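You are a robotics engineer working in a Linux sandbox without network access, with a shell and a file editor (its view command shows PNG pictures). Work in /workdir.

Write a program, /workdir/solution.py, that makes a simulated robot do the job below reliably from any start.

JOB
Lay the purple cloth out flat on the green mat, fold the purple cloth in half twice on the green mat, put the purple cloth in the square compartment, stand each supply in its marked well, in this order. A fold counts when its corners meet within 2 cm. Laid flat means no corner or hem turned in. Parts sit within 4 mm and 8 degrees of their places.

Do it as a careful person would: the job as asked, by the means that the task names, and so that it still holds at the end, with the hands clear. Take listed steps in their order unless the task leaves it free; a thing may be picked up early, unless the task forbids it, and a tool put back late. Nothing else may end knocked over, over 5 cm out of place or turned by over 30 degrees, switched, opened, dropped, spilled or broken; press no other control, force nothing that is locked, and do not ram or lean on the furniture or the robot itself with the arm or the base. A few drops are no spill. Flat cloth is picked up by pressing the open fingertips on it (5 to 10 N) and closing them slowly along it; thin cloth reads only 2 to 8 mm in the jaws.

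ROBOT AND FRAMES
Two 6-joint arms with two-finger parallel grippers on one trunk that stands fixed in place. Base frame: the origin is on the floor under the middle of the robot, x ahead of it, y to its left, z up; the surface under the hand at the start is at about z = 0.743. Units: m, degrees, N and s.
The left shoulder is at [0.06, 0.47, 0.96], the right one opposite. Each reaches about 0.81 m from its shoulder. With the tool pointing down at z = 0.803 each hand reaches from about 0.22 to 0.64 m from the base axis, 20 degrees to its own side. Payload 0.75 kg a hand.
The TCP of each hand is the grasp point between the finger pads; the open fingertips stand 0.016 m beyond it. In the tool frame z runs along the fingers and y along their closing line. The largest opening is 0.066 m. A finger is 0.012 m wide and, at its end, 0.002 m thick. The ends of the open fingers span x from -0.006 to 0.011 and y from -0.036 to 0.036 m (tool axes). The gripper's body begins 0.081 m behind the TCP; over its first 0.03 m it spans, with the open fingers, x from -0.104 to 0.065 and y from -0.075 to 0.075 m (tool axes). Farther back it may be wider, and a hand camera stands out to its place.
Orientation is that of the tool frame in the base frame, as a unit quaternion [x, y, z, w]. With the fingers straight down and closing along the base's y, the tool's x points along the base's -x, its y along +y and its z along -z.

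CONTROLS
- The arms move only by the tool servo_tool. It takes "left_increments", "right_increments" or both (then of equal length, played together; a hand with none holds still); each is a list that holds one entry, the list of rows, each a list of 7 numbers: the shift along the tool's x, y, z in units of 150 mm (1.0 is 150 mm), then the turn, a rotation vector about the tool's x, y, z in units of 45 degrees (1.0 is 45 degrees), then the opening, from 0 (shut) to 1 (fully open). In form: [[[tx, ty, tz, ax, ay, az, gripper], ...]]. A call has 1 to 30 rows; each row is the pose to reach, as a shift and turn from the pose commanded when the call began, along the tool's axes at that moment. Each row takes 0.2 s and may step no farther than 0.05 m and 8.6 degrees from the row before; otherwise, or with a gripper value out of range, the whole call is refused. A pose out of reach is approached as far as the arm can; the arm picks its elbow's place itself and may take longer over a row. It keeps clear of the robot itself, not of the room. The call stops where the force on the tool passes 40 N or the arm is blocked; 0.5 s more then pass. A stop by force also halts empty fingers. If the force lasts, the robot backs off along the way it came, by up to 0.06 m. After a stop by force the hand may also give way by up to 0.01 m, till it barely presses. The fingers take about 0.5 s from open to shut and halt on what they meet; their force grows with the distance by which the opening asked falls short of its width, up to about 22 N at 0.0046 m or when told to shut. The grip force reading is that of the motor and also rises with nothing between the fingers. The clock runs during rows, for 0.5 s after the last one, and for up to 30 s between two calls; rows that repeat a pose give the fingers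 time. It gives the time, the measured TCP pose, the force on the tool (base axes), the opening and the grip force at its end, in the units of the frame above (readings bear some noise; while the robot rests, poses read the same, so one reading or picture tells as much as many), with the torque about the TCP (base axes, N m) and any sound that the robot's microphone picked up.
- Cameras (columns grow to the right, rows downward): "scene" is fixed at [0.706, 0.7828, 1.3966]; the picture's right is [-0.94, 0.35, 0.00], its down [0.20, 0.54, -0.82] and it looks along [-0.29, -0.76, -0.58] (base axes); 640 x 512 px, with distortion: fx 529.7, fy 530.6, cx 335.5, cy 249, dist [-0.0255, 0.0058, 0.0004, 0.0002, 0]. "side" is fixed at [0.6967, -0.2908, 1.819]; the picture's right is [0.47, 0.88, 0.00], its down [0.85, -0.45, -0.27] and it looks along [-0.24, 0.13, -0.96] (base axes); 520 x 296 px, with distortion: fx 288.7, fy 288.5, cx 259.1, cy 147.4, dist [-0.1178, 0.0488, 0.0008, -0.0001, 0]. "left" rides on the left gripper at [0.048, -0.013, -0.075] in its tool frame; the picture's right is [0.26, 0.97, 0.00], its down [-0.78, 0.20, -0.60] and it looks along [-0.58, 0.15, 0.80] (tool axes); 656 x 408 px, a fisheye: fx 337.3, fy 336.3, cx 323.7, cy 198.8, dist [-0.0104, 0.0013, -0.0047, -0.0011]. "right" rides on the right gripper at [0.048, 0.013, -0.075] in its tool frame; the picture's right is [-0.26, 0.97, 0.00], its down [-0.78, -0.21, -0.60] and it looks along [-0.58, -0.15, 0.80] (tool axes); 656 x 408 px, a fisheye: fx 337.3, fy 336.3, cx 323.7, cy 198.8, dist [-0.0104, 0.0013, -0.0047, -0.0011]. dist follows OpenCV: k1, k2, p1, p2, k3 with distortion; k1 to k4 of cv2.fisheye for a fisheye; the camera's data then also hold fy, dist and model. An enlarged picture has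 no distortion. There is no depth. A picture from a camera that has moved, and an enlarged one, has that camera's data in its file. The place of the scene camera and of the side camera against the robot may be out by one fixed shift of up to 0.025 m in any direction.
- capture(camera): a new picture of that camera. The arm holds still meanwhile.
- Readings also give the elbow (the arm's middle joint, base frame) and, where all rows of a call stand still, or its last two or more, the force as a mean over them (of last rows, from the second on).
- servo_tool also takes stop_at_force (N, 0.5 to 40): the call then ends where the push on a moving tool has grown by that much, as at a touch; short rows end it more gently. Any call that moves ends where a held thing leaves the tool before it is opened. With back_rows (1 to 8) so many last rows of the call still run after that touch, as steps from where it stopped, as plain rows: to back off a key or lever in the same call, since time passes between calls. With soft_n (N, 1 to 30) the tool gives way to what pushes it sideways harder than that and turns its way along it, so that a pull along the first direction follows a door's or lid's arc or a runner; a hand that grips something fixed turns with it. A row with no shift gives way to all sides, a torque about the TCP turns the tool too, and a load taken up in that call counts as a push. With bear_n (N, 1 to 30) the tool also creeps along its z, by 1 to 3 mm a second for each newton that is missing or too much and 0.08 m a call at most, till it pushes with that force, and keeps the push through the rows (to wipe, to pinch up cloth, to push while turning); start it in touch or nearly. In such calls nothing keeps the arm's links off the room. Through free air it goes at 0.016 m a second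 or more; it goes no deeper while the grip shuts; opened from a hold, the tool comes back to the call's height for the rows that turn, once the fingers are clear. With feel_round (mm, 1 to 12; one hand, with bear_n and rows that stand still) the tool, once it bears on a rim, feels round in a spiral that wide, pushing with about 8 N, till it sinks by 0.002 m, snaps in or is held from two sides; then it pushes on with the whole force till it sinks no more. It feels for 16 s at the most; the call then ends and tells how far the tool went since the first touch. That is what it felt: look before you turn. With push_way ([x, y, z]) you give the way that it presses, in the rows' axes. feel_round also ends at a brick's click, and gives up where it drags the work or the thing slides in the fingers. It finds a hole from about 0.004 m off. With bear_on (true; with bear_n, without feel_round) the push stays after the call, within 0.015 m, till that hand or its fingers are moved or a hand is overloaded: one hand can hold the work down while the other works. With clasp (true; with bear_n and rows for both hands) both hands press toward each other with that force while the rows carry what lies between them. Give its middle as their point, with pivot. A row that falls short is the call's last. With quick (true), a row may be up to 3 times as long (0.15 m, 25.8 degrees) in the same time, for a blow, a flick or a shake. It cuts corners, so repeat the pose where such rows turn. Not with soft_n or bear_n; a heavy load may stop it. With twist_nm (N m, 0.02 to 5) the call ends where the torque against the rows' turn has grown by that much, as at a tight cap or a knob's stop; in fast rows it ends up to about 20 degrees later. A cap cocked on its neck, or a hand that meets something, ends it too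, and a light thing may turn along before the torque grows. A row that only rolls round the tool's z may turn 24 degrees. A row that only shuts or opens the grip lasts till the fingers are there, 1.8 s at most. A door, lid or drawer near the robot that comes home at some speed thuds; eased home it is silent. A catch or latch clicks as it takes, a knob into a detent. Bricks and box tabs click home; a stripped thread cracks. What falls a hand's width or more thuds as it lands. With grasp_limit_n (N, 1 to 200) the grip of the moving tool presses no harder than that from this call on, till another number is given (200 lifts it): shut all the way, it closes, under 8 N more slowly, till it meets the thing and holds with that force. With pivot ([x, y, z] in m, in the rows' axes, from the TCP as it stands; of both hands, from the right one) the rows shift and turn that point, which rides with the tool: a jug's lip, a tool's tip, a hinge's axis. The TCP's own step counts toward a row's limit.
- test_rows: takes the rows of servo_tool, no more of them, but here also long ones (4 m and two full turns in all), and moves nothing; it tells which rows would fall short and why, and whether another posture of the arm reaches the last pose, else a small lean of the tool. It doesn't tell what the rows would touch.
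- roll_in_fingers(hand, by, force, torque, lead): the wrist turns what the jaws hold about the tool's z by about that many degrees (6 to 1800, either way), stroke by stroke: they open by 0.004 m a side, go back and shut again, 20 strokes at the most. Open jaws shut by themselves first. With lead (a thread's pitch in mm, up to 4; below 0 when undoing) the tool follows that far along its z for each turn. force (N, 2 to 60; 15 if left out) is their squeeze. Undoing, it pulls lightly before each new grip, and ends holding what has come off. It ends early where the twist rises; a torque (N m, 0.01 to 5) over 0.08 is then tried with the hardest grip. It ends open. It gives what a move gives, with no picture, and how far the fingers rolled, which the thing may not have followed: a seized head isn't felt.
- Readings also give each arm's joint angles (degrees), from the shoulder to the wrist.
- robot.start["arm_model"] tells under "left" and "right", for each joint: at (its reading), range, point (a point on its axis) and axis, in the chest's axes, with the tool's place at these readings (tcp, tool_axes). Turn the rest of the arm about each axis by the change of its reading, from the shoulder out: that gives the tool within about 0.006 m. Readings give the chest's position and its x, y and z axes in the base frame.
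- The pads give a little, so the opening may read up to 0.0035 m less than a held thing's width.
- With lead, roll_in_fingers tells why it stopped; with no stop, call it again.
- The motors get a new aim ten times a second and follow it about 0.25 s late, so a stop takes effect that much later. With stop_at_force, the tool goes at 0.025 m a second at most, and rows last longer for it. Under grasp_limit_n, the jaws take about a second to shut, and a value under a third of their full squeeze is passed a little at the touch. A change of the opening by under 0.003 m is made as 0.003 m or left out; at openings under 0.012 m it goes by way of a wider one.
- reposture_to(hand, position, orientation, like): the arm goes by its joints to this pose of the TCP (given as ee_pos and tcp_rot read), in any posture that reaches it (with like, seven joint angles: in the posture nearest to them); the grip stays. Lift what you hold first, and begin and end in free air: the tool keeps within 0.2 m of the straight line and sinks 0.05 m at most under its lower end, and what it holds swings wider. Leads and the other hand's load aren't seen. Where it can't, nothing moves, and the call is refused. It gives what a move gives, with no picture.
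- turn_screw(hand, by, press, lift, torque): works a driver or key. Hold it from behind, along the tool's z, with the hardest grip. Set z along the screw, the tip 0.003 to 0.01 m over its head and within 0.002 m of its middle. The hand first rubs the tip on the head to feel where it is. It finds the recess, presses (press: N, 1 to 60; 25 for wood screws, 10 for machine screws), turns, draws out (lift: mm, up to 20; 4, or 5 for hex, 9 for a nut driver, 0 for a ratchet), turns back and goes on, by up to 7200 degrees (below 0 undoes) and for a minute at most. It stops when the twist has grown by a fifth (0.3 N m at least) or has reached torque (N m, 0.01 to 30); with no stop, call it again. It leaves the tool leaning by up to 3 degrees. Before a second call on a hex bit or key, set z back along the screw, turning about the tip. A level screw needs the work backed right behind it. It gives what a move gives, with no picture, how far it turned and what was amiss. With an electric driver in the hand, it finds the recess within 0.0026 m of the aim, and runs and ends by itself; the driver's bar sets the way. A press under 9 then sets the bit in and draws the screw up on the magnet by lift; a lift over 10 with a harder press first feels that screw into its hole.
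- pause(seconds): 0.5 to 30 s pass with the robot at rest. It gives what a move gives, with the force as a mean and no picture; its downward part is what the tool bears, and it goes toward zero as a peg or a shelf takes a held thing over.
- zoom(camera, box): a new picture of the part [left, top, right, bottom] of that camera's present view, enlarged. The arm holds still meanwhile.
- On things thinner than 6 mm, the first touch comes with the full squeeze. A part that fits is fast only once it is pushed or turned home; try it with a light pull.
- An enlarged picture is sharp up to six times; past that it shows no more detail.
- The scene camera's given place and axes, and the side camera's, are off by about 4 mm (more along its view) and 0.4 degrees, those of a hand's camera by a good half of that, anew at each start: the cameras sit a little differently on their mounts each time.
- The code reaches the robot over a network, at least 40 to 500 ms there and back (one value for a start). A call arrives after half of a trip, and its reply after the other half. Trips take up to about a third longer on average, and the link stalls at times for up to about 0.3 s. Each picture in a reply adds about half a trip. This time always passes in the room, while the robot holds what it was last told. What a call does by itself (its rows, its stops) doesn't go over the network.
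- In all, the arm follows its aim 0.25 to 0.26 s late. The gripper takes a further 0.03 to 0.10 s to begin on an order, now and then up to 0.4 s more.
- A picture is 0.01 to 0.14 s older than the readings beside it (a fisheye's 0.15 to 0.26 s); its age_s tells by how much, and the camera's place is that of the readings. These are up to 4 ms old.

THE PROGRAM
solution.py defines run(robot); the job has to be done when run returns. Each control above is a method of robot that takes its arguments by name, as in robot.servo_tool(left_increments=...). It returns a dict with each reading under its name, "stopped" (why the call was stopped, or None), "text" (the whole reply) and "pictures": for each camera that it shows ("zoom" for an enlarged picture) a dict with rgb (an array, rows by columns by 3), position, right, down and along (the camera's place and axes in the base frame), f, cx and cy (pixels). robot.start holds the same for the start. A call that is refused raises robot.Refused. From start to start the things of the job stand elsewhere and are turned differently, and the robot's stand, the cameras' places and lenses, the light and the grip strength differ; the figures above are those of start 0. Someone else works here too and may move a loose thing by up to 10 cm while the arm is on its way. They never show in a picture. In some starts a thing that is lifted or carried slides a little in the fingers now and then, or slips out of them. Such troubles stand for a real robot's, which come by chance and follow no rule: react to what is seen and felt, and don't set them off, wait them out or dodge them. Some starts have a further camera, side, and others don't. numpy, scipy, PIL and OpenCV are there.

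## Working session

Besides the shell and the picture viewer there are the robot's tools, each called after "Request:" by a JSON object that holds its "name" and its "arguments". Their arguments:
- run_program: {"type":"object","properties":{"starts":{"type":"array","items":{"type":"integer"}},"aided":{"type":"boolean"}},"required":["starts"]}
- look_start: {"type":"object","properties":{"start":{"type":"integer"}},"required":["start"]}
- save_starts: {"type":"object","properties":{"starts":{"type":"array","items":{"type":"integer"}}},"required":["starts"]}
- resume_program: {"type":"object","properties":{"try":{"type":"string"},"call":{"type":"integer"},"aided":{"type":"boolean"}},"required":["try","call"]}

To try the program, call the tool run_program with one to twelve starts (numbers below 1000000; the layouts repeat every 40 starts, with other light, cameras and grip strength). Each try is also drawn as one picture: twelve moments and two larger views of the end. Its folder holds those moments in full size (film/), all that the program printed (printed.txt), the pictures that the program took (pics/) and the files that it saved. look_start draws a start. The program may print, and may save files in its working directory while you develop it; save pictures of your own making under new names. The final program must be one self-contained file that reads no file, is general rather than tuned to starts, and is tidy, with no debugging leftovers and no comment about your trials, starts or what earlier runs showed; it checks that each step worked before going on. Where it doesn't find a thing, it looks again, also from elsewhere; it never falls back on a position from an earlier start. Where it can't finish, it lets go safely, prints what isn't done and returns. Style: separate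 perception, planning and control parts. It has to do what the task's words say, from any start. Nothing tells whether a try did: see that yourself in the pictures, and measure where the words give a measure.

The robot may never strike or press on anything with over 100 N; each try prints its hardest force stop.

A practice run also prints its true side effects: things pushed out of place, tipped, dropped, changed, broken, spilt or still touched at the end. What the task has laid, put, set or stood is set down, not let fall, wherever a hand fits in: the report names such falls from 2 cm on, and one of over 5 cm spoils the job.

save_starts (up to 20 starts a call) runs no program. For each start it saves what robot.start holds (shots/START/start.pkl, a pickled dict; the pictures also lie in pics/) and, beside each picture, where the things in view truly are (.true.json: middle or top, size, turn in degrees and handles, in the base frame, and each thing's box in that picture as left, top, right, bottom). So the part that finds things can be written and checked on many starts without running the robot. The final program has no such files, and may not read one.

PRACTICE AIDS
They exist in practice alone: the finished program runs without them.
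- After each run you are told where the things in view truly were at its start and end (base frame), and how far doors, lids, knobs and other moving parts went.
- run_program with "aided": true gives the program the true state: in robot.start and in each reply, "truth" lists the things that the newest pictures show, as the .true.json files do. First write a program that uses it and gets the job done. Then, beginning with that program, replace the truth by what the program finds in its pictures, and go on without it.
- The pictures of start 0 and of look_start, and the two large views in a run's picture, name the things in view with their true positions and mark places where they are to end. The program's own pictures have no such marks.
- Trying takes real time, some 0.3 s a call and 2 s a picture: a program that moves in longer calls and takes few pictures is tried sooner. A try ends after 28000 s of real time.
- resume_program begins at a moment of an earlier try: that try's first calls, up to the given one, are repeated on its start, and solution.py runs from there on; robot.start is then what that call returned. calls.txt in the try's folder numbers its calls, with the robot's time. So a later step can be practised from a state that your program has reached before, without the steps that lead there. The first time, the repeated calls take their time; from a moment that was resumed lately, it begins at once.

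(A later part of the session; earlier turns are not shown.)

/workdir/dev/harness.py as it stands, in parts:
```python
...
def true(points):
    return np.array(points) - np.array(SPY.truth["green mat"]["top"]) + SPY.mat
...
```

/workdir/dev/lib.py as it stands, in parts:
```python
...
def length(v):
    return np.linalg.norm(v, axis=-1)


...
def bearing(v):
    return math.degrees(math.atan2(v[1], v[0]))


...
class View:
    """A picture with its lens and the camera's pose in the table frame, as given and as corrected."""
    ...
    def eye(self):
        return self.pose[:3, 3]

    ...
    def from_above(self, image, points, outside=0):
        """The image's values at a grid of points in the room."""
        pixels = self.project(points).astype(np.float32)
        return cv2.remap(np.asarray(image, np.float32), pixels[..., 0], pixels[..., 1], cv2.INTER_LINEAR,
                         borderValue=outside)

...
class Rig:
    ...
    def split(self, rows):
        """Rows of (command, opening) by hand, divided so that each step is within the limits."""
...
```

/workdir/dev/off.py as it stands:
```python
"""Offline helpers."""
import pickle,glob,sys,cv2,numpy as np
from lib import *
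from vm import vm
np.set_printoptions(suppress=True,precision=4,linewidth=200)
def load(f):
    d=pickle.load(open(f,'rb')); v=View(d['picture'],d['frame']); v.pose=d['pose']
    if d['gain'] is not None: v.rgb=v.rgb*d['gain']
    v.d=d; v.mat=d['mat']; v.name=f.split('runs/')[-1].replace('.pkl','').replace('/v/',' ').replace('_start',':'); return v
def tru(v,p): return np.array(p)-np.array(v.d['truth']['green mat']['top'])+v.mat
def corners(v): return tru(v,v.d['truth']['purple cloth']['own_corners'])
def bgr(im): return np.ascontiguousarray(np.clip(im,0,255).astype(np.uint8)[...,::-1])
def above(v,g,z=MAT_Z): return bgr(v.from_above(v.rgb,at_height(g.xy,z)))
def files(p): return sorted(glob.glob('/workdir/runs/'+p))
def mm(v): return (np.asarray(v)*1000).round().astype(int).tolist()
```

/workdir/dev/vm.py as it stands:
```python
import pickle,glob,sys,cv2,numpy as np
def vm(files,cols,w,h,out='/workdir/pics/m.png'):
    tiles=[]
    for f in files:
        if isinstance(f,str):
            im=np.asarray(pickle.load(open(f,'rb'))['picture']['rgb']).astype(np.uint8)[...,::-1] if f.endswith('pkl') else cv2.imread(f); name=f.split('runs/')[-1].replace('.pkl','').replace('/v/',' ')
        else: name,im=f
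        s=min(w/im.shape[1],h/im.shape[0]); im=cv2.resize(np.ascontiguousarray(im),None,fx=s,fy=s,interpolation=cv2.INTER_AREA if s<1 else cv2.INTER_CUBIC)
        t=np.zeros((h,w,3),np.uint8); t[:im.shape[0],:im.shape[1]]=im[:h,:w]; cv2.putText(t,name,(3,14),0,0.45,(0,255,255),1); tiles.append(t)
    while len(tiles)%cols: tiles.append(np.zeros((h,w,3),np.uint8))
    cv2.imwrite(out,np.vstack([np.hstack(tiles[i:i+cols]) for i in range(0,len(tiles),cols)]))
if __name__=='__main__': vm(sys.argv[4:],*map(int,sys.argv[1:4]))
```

View /workdir/pics/m.png

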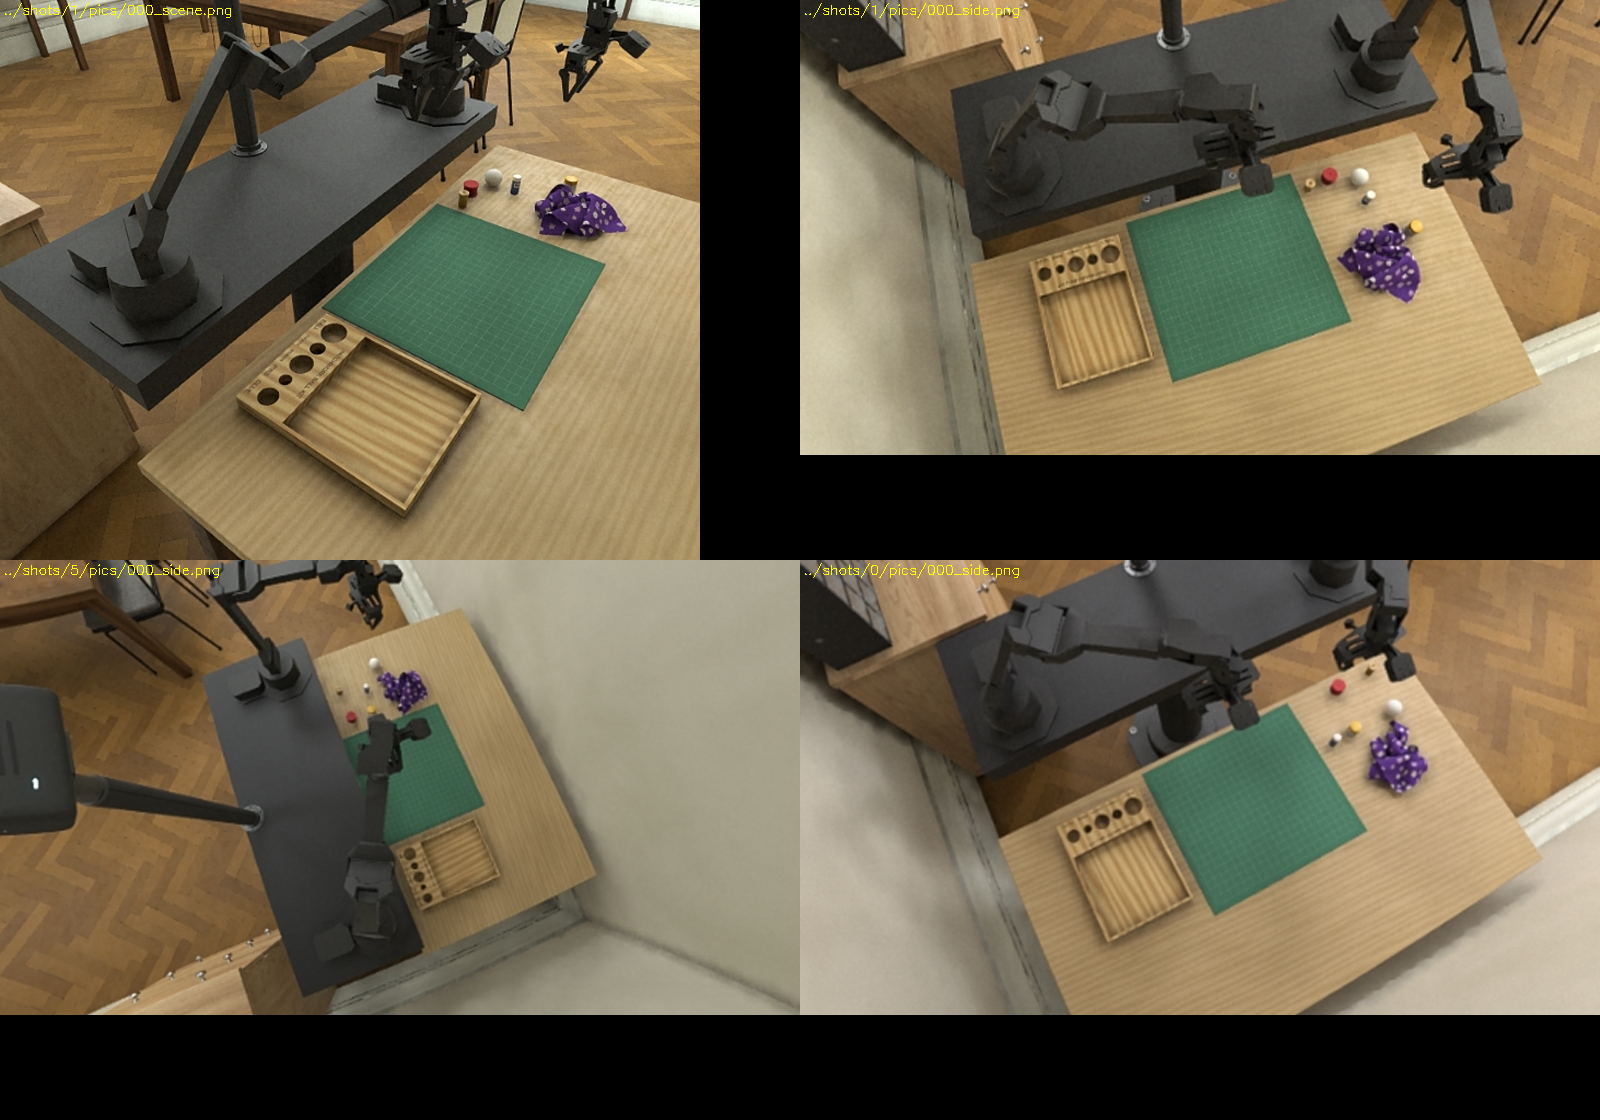

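```bash
cd /workdir/dev; cat > /tmp/x.py <<'E'
from off import *
st=pickle.load(open('../shots/1/start.pkl','rb')); print(st['arm_model']['right']['range'])
ims=[]
for s in (160,161,162,163,164,165,166,167,168,169,171,177):
    out=[]; first=True
    for f in files('035_start%d/v/*side.pkl'%s):
        n=int(f.split('/')[-1][:3])
        if n>200: break
        v=load(f)
        if v.mat is None: continue
        t=v.d['truth']['purple cloth']
        if t['lies_open']>0.85:
            c=corners(v)[:,:2]; d=c-c.mean(0); o=np.argsort(np.arctan2(d[:,1],d[:,0])); c=c[o]
            out.append("%d:%+d(%d)"%(n,(length(c[0]-c[2])-length(c[1]-c[3]))*707,(length(c[0]-c[2])+length(c[1]-c[3]))*500))
    print(s,'mat',v.mat.round(3),'yaw',round(bearing(v.d['frame'][:3,0]),1),' '.join(out))
print(t)
E
python3 - < /tmp/x.py; cat > /tmp/y.py <<'E'
from off import *
import json
ims=[]
for s in range(20):
    st=pickle.load(open('../shots/%d/start.pkl'%s,'rb')); tr=json.load(open('../shots/%d/pics/000_scene.true.json'%s))
    things=tr if isinstance(tr,list) else tr.get('things',tr)
    m=[t for t in things if t['name']=='green mat'][0] if isinstance(things,list) else things['green mat']
    v=View(st['pictures']['scene'],np.eye(4)); top=np.array(m['top'])
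    xs=np.arange(-0.27,-0.17,0.00125); ys=np.arange(-0.25,0.25,0.00125)
    P=np.stack([*np.meshgrid(xs+top[0],ys+top[1]),np.full((len(ys),len(xs)),0.741)],-1)
    ims.append(bgr(v.from_above(v.rgb,P)))
cv2.imwrite('/workdir/pics/m.png',np.hstack(ims))
E
python3 - < /tmp/y.py && echo ok
```

```text
[[-175.0, 175.0], [-104.0, 70.0], [0.0, 0.0], [2.0, 178.0], [-175.0, 175.0], [-105.0, 126.0], [-175.0, 175.0]]
160 mat [ 0.534 -0.066  0.743] yaw 0.0 76:-10(460) 92:-5(468) 101:-15(454) 110:-17(446) 128:+1(470) 135:+0(472)
161 mat [ 0.437 -0.048  0.743] yaw 0.0 74:-8(453) 89:-16(455) 98:-10(467)
162 mat [ 0.433 -0.025  0.743] yaw 0.0 74:-15(462) 83:-8(471)
163 mat [ 0.427 -0.056  0.743] yaw 0.0 149:+5(451) 172:+0(451) 190:+7(454)
164 mat [ 0.481 -0.074  0.743] yaw 0.0 73:+24(452) 87:+16(461) 97:+9(468)
165 mat [ 0.378 -0.031  0.743] yaw 0.0 132:+102(391) 152:-12(459) 169:-8(466)
166 mat [ 0.429 -0.051  0.743] yaw -0.4 72:-7(469) 81:-11(470)
167 mat [ 0.427 -0.03   0.743] yaw 0.5 77:-11(467) 87:-10(471)
168 mat [ 0.521 -0.028  0.743] yaw 0.0 102:+8(443) 124:+17(446) 133:+2(462)
169 mat [ 0.439 -0.036  0.743] yaw 0.0 75:+18(451) 91:+5(463) 99:+1(466)
171 mat [ 0.478 -0.053  0.743] yaw 0.0 106:+21(455) 116:+8(466) 124:+17(454) 131:+17(454) 140:+20(449) 148:+20(449) 168:-11(436) 177:-11(460) 186:-16(460)
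177 mat [ 0.436 -0.046  0.743] yaw -0.5 154:+8(470) 162:+3(473)
{'name': 'purple cloth', 'centre': [0.44, -0.054, 0.747], 'corners': [[0.613, -0.088, 0.744], [0.566, 0.071, 0.75], [0.265, -0.015, 0.752], [0.308, -0.173, 0.749]], 'top_z': 0.768, 'own_corners': [[0.308, -0.173, 0.749], [0.613, -0.088, 0.744], [0.616, -0.079, 0.747], [0.315, -0.175, 0.747]], 'lies_open': 0.48}
ok
```

View /workdir/pics/m.png

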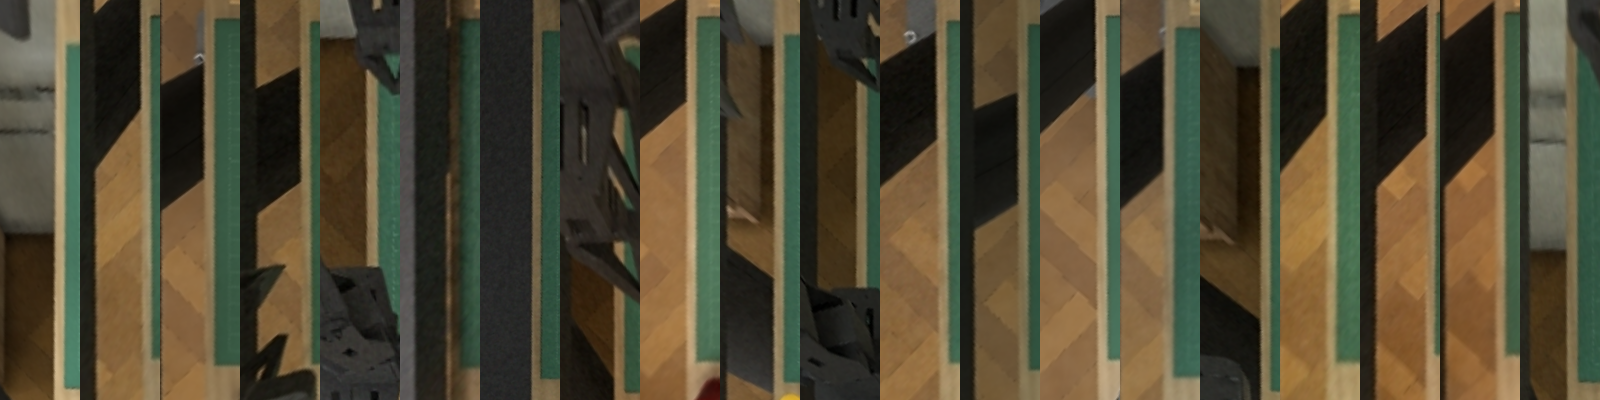

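```bash
cd /workdir/dev; cat src/35_supply_view.py src/55_supply_plan.py src/80_supply_moves.py
```

```text
# ======================================================================================
# Perception: the supplies and the case
# ======================================================================================

# A supply is a cylinder or the ball. `ends` are the radii of its top and foot, `cap` is the height of the part that
# has the top's colour, and `well` the place of its marked well along the case's row of wells.
Supply = collections.namedtuple("Supply", "name radius height ends cap top side well")
BALL = Supply("foam ball", 0.022, 0.044, (0.022, 0.022), 0.0, "white", "white", 0.0808)
SUPPLIES = (Supply("glue pot", 0.016, 0.042, (0.0152, 0.0159), 0.013, "yellow", "white", -0.0823),
            Supply("pin tube", 0.010, 0.048, (0.0098, 0.0098), 0.010, "white", "blue", -0.0433),
            Supply("ribbon roll", 0.019, 0.030, (0.0185, 0.0187), 0.002, "red", "red", -0.0043),
            Supply("thread bobbin", 0.0125, 0.040, (0.0121, 0.0124), 0.004, "wood", "gold", 0.0369), BALL)

# Where a supply is: its middle, and the unit vector from its foot to its top.
Stance = collections.namedtuple("Stance", "centre axis")

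RIM_Z = TABLE_Z + 0.024
WELL_DEPTH = 0.016
WELL_PLAY = 0.0008
COMPARTMENT = np.array([0.153, 0.0, -0.019])
COMPARTMENT_HALF = 0.104


def carried(move, stance):
    return Stance(carry(move, stance.centre), move[:3, :3] @ stance.axis)


def ramp(values, none, full):
    return np.clip((values - none) / (full - none), 0.0, 1.0)


def supply_colours(view):
    """From 0 to 1, how much each pixel has each colour of the supplies, and the robot's dark grey."""
    red, blue, bright = view.tints()
    warmth, grain = red - blue, view.pixel_size(view.on_plane(view.size * [0.5, 0.3], MAT_Z + 0.04))
    ring = cv2.morphologyEx(np.pad(disc(min(0.0055 / grain, 30)), 1), cv2.MORPH_GRADIENT, disc(1))
    wood = (red > 0.03) & (red < 0.55) & (blue < -0.12)
    return {"red": ramp(red, 0.35, 0.6) * ramp(np.abs(blue), 0.45, 0.3),
            "blue": ramp(warmth, 0.0, -0.25) * ramp(blue, -0.08, 0.04) * ramp(red, 0.05, -0.05),
            "white": ramp(warmth, 0.48, 0.15) * ramp(red, -0.2, -0.1) * ramp(blue, 0.2, 0.1) * ramp(bright, 70, 110),
            "yellow": wood * ramp(blue, -0.4, -0.85) * ramp(bright, 80, 130),
            "gold": wood * ramp(warmth, 0.3, 0.9) * ramp(warmth, 1.9, 1.5) * ramp(bright, 200, 150),
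            "wood": wood,
            "dot": morph(bright < 0.8 * cv2.erode(wood * bright, ring), cv2.MORPH_DILATE, 0.002 / grain),
            "grey": morph((np.abs(red) < 0.25) & (np.abs(blue) < 0.25) & (bright < 95), cv2.MORPH_OPEN, 4)}


class Figure:
    """Points on a supply that a camera would see, for one stance or an array of stances."""

    def __init__(self, supply, stance, eye):
        self.supply = supply
        self.centre, self.axis = (np.asarray(v)[..., None, :] for v in stance)
        self.radius, self.half, self.ends = supply.radius, supply.height / 2, supply.ends
        to_eye = eye - self.centre
        if supply is BALL:
            self.axis, self.half = unit(to_eye), 0.0
            self.radius = supply.radius / np.sqrt(1 - np.minimum(supply.radius / length(to_eye), 0.9) ** 2)
            self.ends = (self.radius, self.radius)
        self.aside = unit(np.cross(self.axis, to_eye + [1e-5, 0.0, 0.0]))
        self.front = np.cross(self.aside, self.axis)
        self.above, self.before = (to_eye * self.axis).sum(-1), (to_eye * self.front).sum(-1)
        self.limb = np.arccos(self.radius / np.maximum(self.before, self.radius))

    def points(self, angles, radii, heights):
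        angles, radii, heights = (v[..., None] for v in np.broadcast_arrays(angles, radii, heights))
        return self.centre + radii * (np.cos(angles) * self.front + np.sin(angles) * self.aside) + heights * self.axis

    def outline(self, count, margin=0.0):
        """A loop round the figure: an arc of each end, and the two flanks."""
        arc, flank, parts = np.linspace(-1, 1, count), np.linspace(1, -1, count // 4 + 2)[1:-1], []
        for end, radius in zip((1, -1), self.ends):
            facing = end * self.above > self.half
            parts.append(self.points(np.where(facing, np.pi - end * arc * (np.pi - self.limb), end * arc * self.limb),
                                     radius + margin, end * (self.half + margin / 2)))
            parts.append(self.points(end * self.limb, self.radius + margin, end * flank * self.half))
        return np.concatenate(parts, -2)

    def patches(self):
        """(colour, points, apparent size) of each part of the surface."""
        spiral, lattice = np.arange(10), np.linspace(0.1, 0.9, 9)
        found = []
        for end, colour in ((1, self.supply.top), (-1, self.supply.side)):
            size = np.pi * self.radius * np.maximum(end * self.above - self.half, 0.0)
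            found.append((colour, self.points(2.4 * spiral, self.radius * np.sqrt((spiral + 2) / 15), end * self.half), size))
            if self.supply.top == "wood":
                found.append(("dot", self.points([0.0], 0.0, end * self.half), 2 * size))
        neck = self.half - self.supply.cap
        for colour, low, high in ((self.supply.side, -self.half, neck), (self.supply.top, neck, self.half)):
            points = self.points(self.limb * 0.5 * (np.arange(9) % 3 - 1), 0.92 * self.radius, low + lattice * (high - low))
            found.append((colour, points, 2 * (high - low) * np.maximum(self.before - self.radius, 0.0)))
        return found


def likeness(sights, supply, stances):
    """From 0 to 1, how well (view, colours) pairs show the supply's colours at each stance and not around it."""
    totals, weights = collections.defaultdict(lambda: 0.03), collections.defaultdict(lambda: 0.1)
    for view, colours in sights:
        figure = Figure(supply, stances, view.eye)
        around, patches = view.project(figure.outline(8, 0.004)), figure.patches()
        whole = sum(size[..., 0] for _, _, size in patches) + 1e-9
        for colour, points, size in patches:
            pixels, share = view.project(points), size[..., 0] / whole
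            inside = sample(colours[colour], pixels, 0.0)
            outside = 0.0 if colour == "wood" else sample(colours[colour], around, 0.0).mean(-1)
            totals[colour] += share * (inside.mean(-1) - outside)
            weights[colour] += share * np.maximum(inside, 1 - sample(colours["grey"], pixels, 1.0)).mean(-1)
    return np.exp(np.mean([np.log(np.maximum(totals[c] / weights[c], 0.02)) for c in totals], 0))


def resting(supply, places, axes, ground):
    """The stances of a supply that rests at each of the places with each of the axes."""
    places, axes = np.repeat(places, len(axes), 0), np.tile(axes, (len(places), 1))
    rise = np.where(np.abs(axes[:, 2]) > 0.5, supply.height / 2, supply.radius)
    return Stance(np.column_stack([places, ground(places) + rise]), axes)


def find_supply(sights, supply, places, ground):
    """The stance, standing or lying near one of the places, that the views bear out; or None."""
    places = places[np.argsort(-likeness(sights, supply, resting(supply, places, [UP], ground)))[:120]]
    found = []
    for axes in ([UP], heading(np.arange(0, 360, 15)))[:1 if supply is BALL else 2]:
        coarse = resting(supply, places, axes, ground)
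        best = likeness(sights, supply, coarse).argmax()
        turned = turn(np.outer(np.radians([0, 6, -6, 12, -12]), UP)) @ coarse.axis[best]
        fine = resting(supply, Grid(coarse.centre[best], 0.008, 0.001).xy.reshape(-1, 2), turned, ground)
        scores = likeness(sights, supply, fine)
        top = scores > scores.max() - 0.02
        found.append((scores.max() - 0.06 * bool(found), Stance(fine.centre[top].mean(0), unit(fine.axis[top].mean(0)))))
    score, stance = max(found, key=lambda entry: entry[0])
    find_supply.scores = [round(float(s), 2) for s, _ in found]  #D
    return stance if score > 0.4 else None


def fit_supply(view, supply, stance, prior, reaches=(0.004, 0.002, 0.001), lowest=0.0):
    """The stance refined on the supply's outline above `lowest`, and the share of that outline that fits."""
    twist, level = np.zeros(6), np.log(view.rgb + 25)
    for reach in reaches:
        move = nudge(twist, stance.centre)
        figure = Figure(supply, carried(move, stance), view.eye)
        points = figure.outline(60)
        pixels = view.project(points)
        runs = np.roll(pixels, -1, 0) - np.roll(pixels, 1, 0)
        normals, points = across(unit(runs)), carry(np.linalg.inv(move), points)
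        edges, contrast = snap(level, pixels, normals, max(reach / view.pixel_size(stance.centre), 2.0))
        on_end = np.abs((points - stance.centre) @ stance.axis) > figure.half - 0.001
        extent = length(runs) / 8 * on_end * (points[:, 2] > lowest) * view.shows(edges, 4)
        weights = np.sqrt(extent) * (contrast > 0.03)

        def misfit(trial):
            return ((view.project(carry(nudge(trial, stance.centre), points)) - edges) * normals).sum(1) * weights

        twist, _, rest = robust_fit(misfit, prior, (reach * 1500, reach * 700), twist)
    share = extent[np.abs(rest) < 2.0 * weights].sum() / (extent.sum() + 1e-9)
    return carried(nudge(twist, stance.centre), stance), share


def is_seated(view, supply, case):
    """Whether a hand's picture shows the supply upright on the floor of its well."""
    seat = seat_of(case, supply)
    stance, share = fit_supply(view, supply, seat, twist_prior(0.003, 2.0), lowest=RIM_Z)
    offset = stance.centre - seat.centre
    aside = length(np.cross(offset, unit(seat.centre - view.eye)))
    say("RES seated?", supply.name, mm(offset), mm(aside), round(tilt_of(stance.axis)), round(float(share), 2), "true", seat_error(supply), true_tilt(supply))  #D
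    return share > 0.55 and aside < 0.0037 and length(offset) < 0.006 and tilt_of(stance.axis) < 8


def well_of(case, supply):
    return carry(case, [0.0, supply.well, 0.0])


def seat_of(case, supply):
    return Stance(well_of(case, supply) + UP * (supply.height / 2 - WELL_DEPTH), UP)


def find_case(views, centre, half, supplies=SUPPLIES, yaw=0.0):
    """The pose of the middle of the case's row of wells, going by the given supplies' empty wells; or None."""
    grid, spokes = Grid(centre, half, 0.002), heading(np.arange(0, 360, 30))[:, :2]
    levels = [view.from_above(np.log(blur(view.rgb[..., 0], 0.8) + 10), at_height(grid.xy, RIM_Z), np.nan) for view in views]

    def beside(image, offset):
        return np.roll(image, -np.round(offset[1::-1] / grid.step).astype(int), (0, 1))

    roundness = {}
    for s in supplies:
        steps = [[beside(level, d * (s.radius + 0.004)) - beside(level, d * (s.radius - 0.002)) for d in spokes] for level in levels]
        roundness[s] = np.clip(np.nan_to_num(steps) / 0.25, -1, 1).mean(1).max(0)
    found = []
    for swing in range(-40, 41, 2):
        score = np.mean([beside(roundness[s], s.well * heading(yaw + swing + 90)) for s in supplies], 0)
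        place = at_height(grid.xy.reshape(-1, 2)[blur(score, 0.7).argmax()], RIM_Z)
        found.append((score.max() - abs(swing) / 1000, pose(place, turn(UP * math.radians(yaw + swing)))))
    score, case = max(found, key=lambda entry: entry[0])
    find_case.score = round(float(score), 2)  #D
    return case if score > 0.65 else None


def fit_wells(view, case, supplies, held=None, reaches=(0.004, 0.0015)):
    """The case's pose refined on the rims of empty wells, and how many whole rims' worth of them fit.

    `held` is the supply in the hand and its stance.
    """
    covered = np.zeros(view.rgb.shape[:2], np.uint8)
    if held:
        cv2.fillPoly(covered, [view.project(Figure(*held, view.eye).outline(24, 0.0012)).astype(np.int32)], 1)
    spokes = np.tile(heading(np.arange(0, 360, 5)), (len(supplies), 1))
    rims = np.vstack([well_of(case, s) + spokes[:72] * (s.radius + WELL_PLAY) for s in supplies])
    wood, level = supply_colours(view)["wood"], np.sqrt(view.rgb[..., 0] + 5)
    twist, pivot = np.zeros(6), rims.mean(0)
    prior = np.diag(np.array([0.004, 0.004, 0.0003, 1e-4, 1e-4, 0.03]) ** -2.0)
    for reach in reaches:
        points = carry(nudge(twist, pivot), rims)
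        pixels = view.project(points)
        normals = across(unit(view.project(points + 0.0002 * np.cross(UP, spokes)) - pixels))
        edges, rise = snap(level, pixels, normals, max(reach / view.pixel_size(pivot), 2.0))
        good = view.shows(edges, 4) & (rise > 0.2) & (sample(wood, edges + 4 * normals) > 0.5)
        good &= np.maximum(sample(covered, edges), sample(covered, pixels)) < 0.5

        def misfit(trial):
            return ((view.project(carry(nudge(trial, pivot), rims)) - edges) * normals).sum(1) * good

        twist, _, rest = robust_fit(misfit, prior, (reach * 1000, reach * 500), twist)
    return nudge(twist, pivot) @ case, (good & (np.abs(rest) < 1.0)).sum() / 72
# ======================================================================================
# Planning: grasps on the supplies and their ways
# ======================================================================================

RIGHTING_TILT = 48.0
ENTRY_LEAN = 18.0
TABLE_EDGE = 0.19


class Bench:
    """What is known of the mat, the case and the supplies that still wait for their wells."""

    def __init__(self, mat, case):
        self.mat, self.case = mat, case
        self.waiting = list(SUPPLIES)
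        self.stances = {}
        self.disproved = collections.defaultdict(list)

    def ground(self, places):
        """The height of what lies under each place."""
        local = carry(np.linalg.inv(self.case), at_height(places, RIM_Z))[..., :2]
        areas = ((local - COMPARTMENT[:2], COMPARTMENT_HALF), (local - [0.11, 0.0], [0.155, 0.111]),
                 (places[..., :2] - self.mat[:2], MAT_HALF))
        return np.select([(np.abs(offsets) < half).all(-1) for offsets, half in areas],
                         [RIM_Z + COMPARTMENT[2] + 0.006, RIM_Z, MAT_Z], TABLE_Z)

    def places_for(self, supply, centre, half):
        """The places on a part of the table where the supply may still be."""
        places = Grid(centre, half, 0.005).xy.reshape(-1, 2)
        for taken in self.disproved[supply] + list(self.stances.values()):
            places = places[length(places - taken.centre[:2]) > 0.025]
        for other in set(SUPPLIES).difference(self.waiting):
            places = places[length(places - well_of(self.case, other)[:2]) > 0.025]
        return places[places[:, 0] > TABLE_EDGE]


def handover_place(mat):
    """The place on the mat where the left hand stands a supply for the right one."""
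    return np.array([max(mat[0] - 0.16, 0.33), 0.0, MAT_Z])


def is_standing(stance):
    return tilt_of(stance.axis) < 45


def grip_point(supply, stance):
    """Where the fingertips hold a supply from above: high enough to stay over the rim of its well."""
    if not is_standing(stance):
        return stance.centre - UP * 0.006
    depth = 0.026 if supply is BALL else min(0.018, supply.height - WELL_DEPTH - 0.003)
< truncated lines 274-303 >
...key=abs):
        turned = turn(UP * math.radians(liked_yaw + extra)) @ axes
        tips = pose(centre - turned @ grip.centre, turned)
        if arm.manages(tips):
            return tips
    return None


def carrying_height(supply, start, end, others):
    """How far to lift a supply on its way: little, unless it has to pass over another one."""
    way = np.linspace(start, end, 60)
    close = any(length((way - other.centre)[:, :2]).min() < supply.radius + s.radius + 0.008 for s, other in others.items())
    return 0.058 if close else 0.028


def way_into_well(supply, level, case):
    """Poses that dip the foot's edge into the well, draw it to the wall and right it there.

    `level` is the pose with the supply upright and its foot level with the rim.
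    """
    side, lean = case[:3, 0], 0.0 if supply is BALL else ENTRY_LEAN
    edge = well_of(case, supply) + side * supply.radius
    steps = ((0.003, -0.003, 1.0), (0.003, 0.0, 1.0), (0.002, 0.003, 1.0), (-0.001, 0.004, 1.0), (-0.0015, 0.005, 0.6),
             (-0.001, 0.006, 0.3), (-0.0005, 0.008, 0.0))
    return [nudge(np.append(-side * back * bool(lean) - UP * depth, np.cross(UP, side) * math.radians(lean * share)), edge) @ level
            for back, depth, share in steps]
# ======================================================================================
# Control: handling the supplies
# ======================================================================================

RESTING_PRIOR = np.diag(np.array([0.004, 0.004, 0.0015, 0.005, 0.005, 0.1]) ** -2.0)
GRIP_PRIOR = np.diag(np.array([0.003, 0.001, 0.003, 0.01, 0.08, 0.01]) ** -2.0)
LIKED_YAW = {"left": -50.0, "right": 90.0}


def views_of(rig, hand, centre, half):
    """Ever more views of a part of the table: first the fixed cameras', then the hand's from two sides."""
    views = [rig.look_at(camera, at_height(box_corners(centre, half), MAT_Z)) for camera in rig.fixed]
    if "side" in rig.fixed:
        yield views
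    for side in (SIDE[hand], -SIDE[hand]):
        above = at_height(centre, MAT_Z + 0.22) + [0.0, 0.1 * side, 0.0]
        rig.go({hand: [rig.arms[hand].reaching(above, -90 * side)]}, opening=FULL_OPENING, rest=True)
        views.append(rig.look(hand))
        park(rig, [hand])
        yield views


def survey_case(rig, mat, empty=SUPPLIES, last=None):
    """The case's pose, searched for beside the mat or round where it last was."""
    centre, half, yaw = (mat + [-0.1, -0.37, 0.0], 0.24, 0.0) if last is None else (last[:3, 3], 0.22, bearing(last[:3, 0]))
    for views in views_of(rig, "right", centre, half):
        case = find_case(views, centre, half, empty, yaw)
        if case is not None:
            say("RES case", find_case.score, case_error(case))  #D
            return case
    raise Setback("the case's wells were not found")


def survey_supplies(rig, bench):
    """Note where the waiting supplies are: left of the mat or, if none is there, on the mat or by the case."""
    half = np.array([0.26, 0.26])
    for hand, offset in (("left", [-0.03, 0.39, 0.0]), ("right", [0.0, 0.0, 0.0]), ("right", [0.0, -0.39, 0.0])):
        for views in views_of(rig, hand, bench.mat + offset, half):
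            sights = [(view, supply_colours(view)) for view in views]
            for supply in [s for s in bench.waiting if s not in bench.stances]:
                stance = find_supply(sights, supply, bench.places_for(supply, bench.mat + offset, half), bench.ground)
                say("RES survey", supply.name, find_supply.scores, stance and mm(stance.centre - true_centre(supply)))  #D
                if stance:
                    bench.stances[supply] = stance
            if len(bench.stances) == len(bench.waiting):
                break
        if bench.stances:
            return
    bench.disproved.clear()
    raise Setback("not found: " + ", ".join(supply.name for supply in bench.waiting))


def sight_supply(rig, hand, supply, expected, bench):
    """The stance of a resting supply from the picture of the hand that hovers by it."""
    view = rig.look(hand)
    places = Grid(expected.centre, 0.11, 0.004).xy.reshape(-1, 2)
    stance = find_supply([(view, supply_colours(view))], supply, places[places[:, 0] > TABLE_EDGE], bench.ground)
    if stance is None:
        bench.disproved[supply].append(expected)
        raise Setback(f"the {supply.name} is not where it seemed to be")
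    fitted, share = fit_supply(view, supply, stance, RESTING_PRIOR)
    say("  sight", hand, supply.name, find_supply.scores, round(share, 2), mm(fitted.centre - true_centre(supply)), "moved", mm(fitted.centre - expected.centre))  #D
    return fitted if share > 0.6 else stance


def check_grip(rig, hand, supply):
    if not 2 * supply.radius - 0.011 < rig.gap(hand) < 2 * supply.radius + 0.003:
        raise Setback(f"the {supply.name} is not in the fingers")


def sight_grip(rig, hand, supply, grip, view):
    """The held supply's stance in the fingertips' frame."""
    check_grip(rig, hand, supply)
    if supply is BALL:
        return grip
    tips = rig.tips(hand)
    axes = np.kron(np.eye(2), tips[:3, :3])
    for reaches in ((0.003, 0.0015, 0.001), (0.009, 0.005, 0.003, 0.001)):
        stance, share = fit_supply(view, supply, carried(tips, grip), axes @ GRIP_PRIOR @ axes.T, reaches)
        say("  grip", round(share, 2), (carried(np.linalg.inv(tips), stance).centre * 1000).round(1), round(tilt_of(stance.axis), 1), "err", mm(stance.centre - true_centre(supply)), true_tilt(supply), rig.gap(hand))  #D
        if share > 0.7:
            return carried(np.linalg.inv(tips), stance)
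    return grip


def grasp(rig, hand, supply, stance, tips):
    """Come down round the supply and close the fingers on it; gives its stance in their frame."""
    rig.go({hand: [shifted(rig.tips(hand), -UP * 0.008), tips]}, pace=0.02, rest=True)
    rig.settle({hand: tips}, 0.0015, 1)
    rig.grip([hand], [0.0] * 3, grasp_limit_n=5 if supply is BALL else 18)
    check_grip(rig, hand, supply)
    grip = carried(np.linalg.inv(rig.tips(hand)), stance)
    return Stance(grip.centre * [1, 0, 1], unit(grip.axis * [1, 0, 1]))


def take_supply(rig, hand, supply, stance, bench):
    """Hover over a supply until it is seen under the fingers, then grasp it; gives its stance in their frame."""
    arm, opening = rig.arms[hand], min(2 * supply.radius + 0.022, FULL_OPENING)
    expected = None
    for _ in range(4):
        tips = None if is_standing(stance) else righting_grasp(arm, stance, bench.mat)
        tips = grasp_from_above(arm, supply, stance, bench.stances, LIKED_YAW[hand]) if tips is None else tips
        if tips is None:
            bench.disproved[supply].append(stance)
            raise Setback(f"the {supply.name} is out of reach")
        hover = pose(at_height(tips[:3, 3], max(MAT_Z + 0.066, stance.centre[2] + 0.04)), tips[:3, :3])
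        if expected and length(stance.centre - expected.centre) < 0.008 and stance.axis @ expected.axis > 0.9:
            return grasp(rig, hand, supply, stance, tips)
        rig.go({hand: ([] if expected else [shifted(hover, UP * 0.05)]) + [hover]}, opening=opening, rest=True)
        expected, stance = stance, sight_supply(rig, hand, supply, stance, bench)
    raise Setback(f"the {supply.name} could not be made out")


def open_and_rise(rig, hand, supply):
    width = 2 * supply.radius
    rig.grip([hand], [width + 0.004, width + 0.004, min(width + 0.02, FULL_OPENING)], grasp_limit_n=200)
    tips = rig.tips(hand)
    rig.go({hand: [shifted(tips, -0.04 * tips[:3, 2])]}, pace=0.02, rest=True)


def move_onto_mat(rig, hand, supply, grip, bench):
    """Stand the held supply at the hand-over place, or else lay it where it can be stood up; gives its stance."""
    arm, start, place = rig.arms[hand], rig.tips(hand), handover_place(bench.mat)
    upright = abs(grip.axis[2]) > 0.5
    if abs(grip.axis[2]) < 0.8:
        place = place + [0.0, 0.12 * SIDE[hand], 0.0]
    yaw = LIKED_YAW[hand] if abs(grip.axis[2]) >= 0.8 else arm.azimuth(place) + 90 * np.sign(
        wrap(yaw_and_lean(start[:3, :3])[0] - arm.azimuth(start[:3, 3])))
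    centre = place + UP * (supply.height / 2 if upright else supply.radius)
    end = pose_to_place(arm, grip, centre, yaw, upright)
    if end is None:
        raise Setback(f"the {supply.name} cannot be set down")
    lift = carrying_height(supply, start[:3, 3], place, bench.stances)
    rig.go({hand: [shifted(start, UP * lift), shifted(end, UP * (lift + max(start[2, 3] - end[2, 3], 0.0))),
                   shifted(end, UP * 0.012)]}, pace=0.03, rest=True)
    grip = sight_grip(rig, hand, supply, grip, rig.look(hand))
    better = pose_to_place(arm, grip, centre, yaw, upright)
    rig.go({hand: [shifted(end if better is None else better, -UP * 0.0005)]}, pace=0.005, rest=True)
    stance = carried(rig.tips(hand), grip)
    open_and_rise(rig, hand, supply)
    park(rig, [hand])
    return stance


def sight_well(rig, supply, grip, case, empty):
    """Carry the supply low along the compartment to beside its well, and refine the case's pose from there."""
    arm = rig.arms["right"]
    for _ in range(3):
        outside = carry(np.linalg.inv(case), rig.place("right"))[1] > 0.17
        offsets = [[0.065, 0.17, 0.015]] * int(outside) + [[0.062, supply.well + 0.005, 0.015]]
        poses = [pose_to_place(arm, grip, carry(case, offset) + UP * supply.height / 2, bearing(case[:3, 1])) for offset in offsets]
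        if any(tips is None for tips in poses):
            break
        rig.go({"right": poses}, pace=0.03, rest=True)
        check_grip(rig, "right", supply)
        view = rig.look("right")
        fitted, rims = fit_wells(view, case, [supply], (supply, carried(rig.tips("right"), grip)), (0.006, 0.003, 0.0015))
        say("  side look", round(rims, 2), case_error(case), case_error(fitted))  #D
        if rims > 0.6:
            return fitted
        around = at_height(box_corners(case[:3, 3], 0.22), MAT_Z)
        case = find_case([view] + [rig.look_at(c, around) for c in rig.fixed], case[:3, 3], 0.22, empty, bearing(case[:3, 0]))
        if case is None:
            break
    raise Setback(f"the well of the {supply.name} was not found")


def stand_in_well(rig, supply, grip, bench):
    """Put the supply in the right hand into its well."""
    hand, arm = "right", rig.arms["right"]

    def level_with_rim():
        tips = pose_to_place(arm, grip, well_of(bench.case, supply) + UP * supply.height / 2, bearing(bench.case[:3, 1]))
        if tips is None:
            raise Setback(f"the well of the {supply.name} is out of reach")
        return tips

    rig.go({hand: [shifted(rig.tips(hand), UP * 0.03)]}, rest=True)
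    grip = sight_grip(rig, hand, supply, grip, rig.look(hand))
    bench.case = sight_well(rig, supply, grip, bench.case, bench.waiting)
    for _ in range(3):
        rig.go({hand: [shifted(level_with_rim(), UP * 0.015 + bench.case[:3, 1] * 0.004)]}, pace=0.02, rest=True)
        view = rig.look(hand)
        grip = sight_grip(rig, hand, supply, grip, view)
        fitted, rims = fit_wells(view, bench.case, [supply], (supply, carried(rig.tips(hand), grip)), (0.003, 0.0015))
        say("  near look", round(rims, 2), ((well_of(fitted, supply) - well_of(bench.case, supply)) * 1000).round(1))  #D
        if rims > 0.2:
            bench.case = fitted
        level = level_with_rim()
        way = way_into_well(supply, level, bench.case)
        rig.settle({hand: way[0]}, 0.0006)
        rig.follow(rig.route({hand: way[1:]}, 0.003), rest=True)
        view, tips = rig.look(hand), rig.tips(hand)
        expected, axes = carried(tips, grip), np.kron(np.eye(2), tips[:3, :3])
        stance, share = fit_supply(view, supply, expected, axes @ GRIP_PRIOR @ axes.T, (0.006, 0.003, 0.001), RIM_Z + 0.004)
        stance = stance if share > 0.75 and supply is not BALL else expected
        depth = RIM_Z + supply.height / 2 - stance.centre[2]
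        say("RES entered", supply.name, "depth", mm(depth), "tilt", round(tilt_of(stance.axis)), round(share, 2), "true", mm(RIM_Z + supply.height / 2 - true_centre(supply)[2]), true_tilt(supply), rig.force(hand).round(), err(rig, {hand: way[-1]}), case_error(bench.case))  #D
        if depth > 0.004 and tilt_of(stance.axis) < 12:
            lag = way[-1][:3, 3] - tips[:3, 3]
            rig.follow(rig.route({hand: [shifted(level, 0.7 * lag - UP * (WELL_DEPTH - 0.001))]}, 0.004), rest=True)
            open_and_rise(rig, hand, supply)
            return
        rig.go({hand: [shifted(tips, UP * 0.02)]}, pace=0.02)
    raise Setback(f"the {supply.name} would not go into its well")


def looks_seated(rig, supply, case):
    """Whether the hand, just over the well, sees the supply seated there, if need be from a second place."""
    if is_seated(rig.look("right"), supply, case):
        return True
    rig.go({"right": [shifted(rig.tips("right"), UP * 0.015 + case[:3, 0] * 0.03)]}, pace=0.02, rest=True)
    return is_seated(rig.look("right"), supply, case)


def regrasp(rig, supply, case):
    """Grasp a supply that has jammed in the mouth of its well; gives its stance in the fingertips' frame."""
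    stance = Stance(seat_of(case, supply).centre + UP * 0.003, UP)
    tips = pose(grip_point(supply, stance), tool_axes(bearing(case[:3, 1])))
    rig.go({"right": [shifted(tips, UP * 0.045)]}, opening=min(2 * supply.radius + 0.026, FULL_OPENING), rest=True)
    return grasp(rig, "right", supply, stance, tips)


def stow_supply(rig, supply, bench):
    """Bring a supply to its well by way of the mat."""
    stance, arm = bench.stances.pop(supply), rig.arms["right"]
    for _ in range(5):
        hand = "right" if stance.centre[1] < 0.03 and arm.level_pose(stance.centre, arm.azimuth(stance.centre)) is not None else "left"
        grip = take_supply(rig, hand, supply, stance, bench)
        if hand == "right" and grip.axis[2] < -0.97:
            break
        stance = move_onto_mat(rig, hand, supply, grip, bench)
    else:
        raise Setback(f"the {supply.name} could not be stood up")
    for count in range(3):
        stand_in_well(rig, supply, regrasp(rig, supply, bench.case) if count else grip, bench)
        if looks_seated(rig, supply, bench.case):
            park(rig, ["right"])
            return
    raise Setback(f"the {supply.name} does not stand in its well")


def stow_supplies(rig, bench):
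    """Stand the waiting supplies in their wells, the nearest first."""
    for _ in range(16):
        try:
            if not bench.stances:
                survey_supplies(rig, bench)
            supply = min(bench.stances, key=lambda s: length(bench.stances[s].centre - handover_place(bench.mat)))
            stow_supply(rig, supply, bench)
            bench.waiting.remove(supply)
        except Setback as why:
            print(f"Setback: {why}.")
            setback(why)  #D
            retreat(rig, bench.mat)
            bench.stances.clear()
        if not bench.waiting:
            return
```

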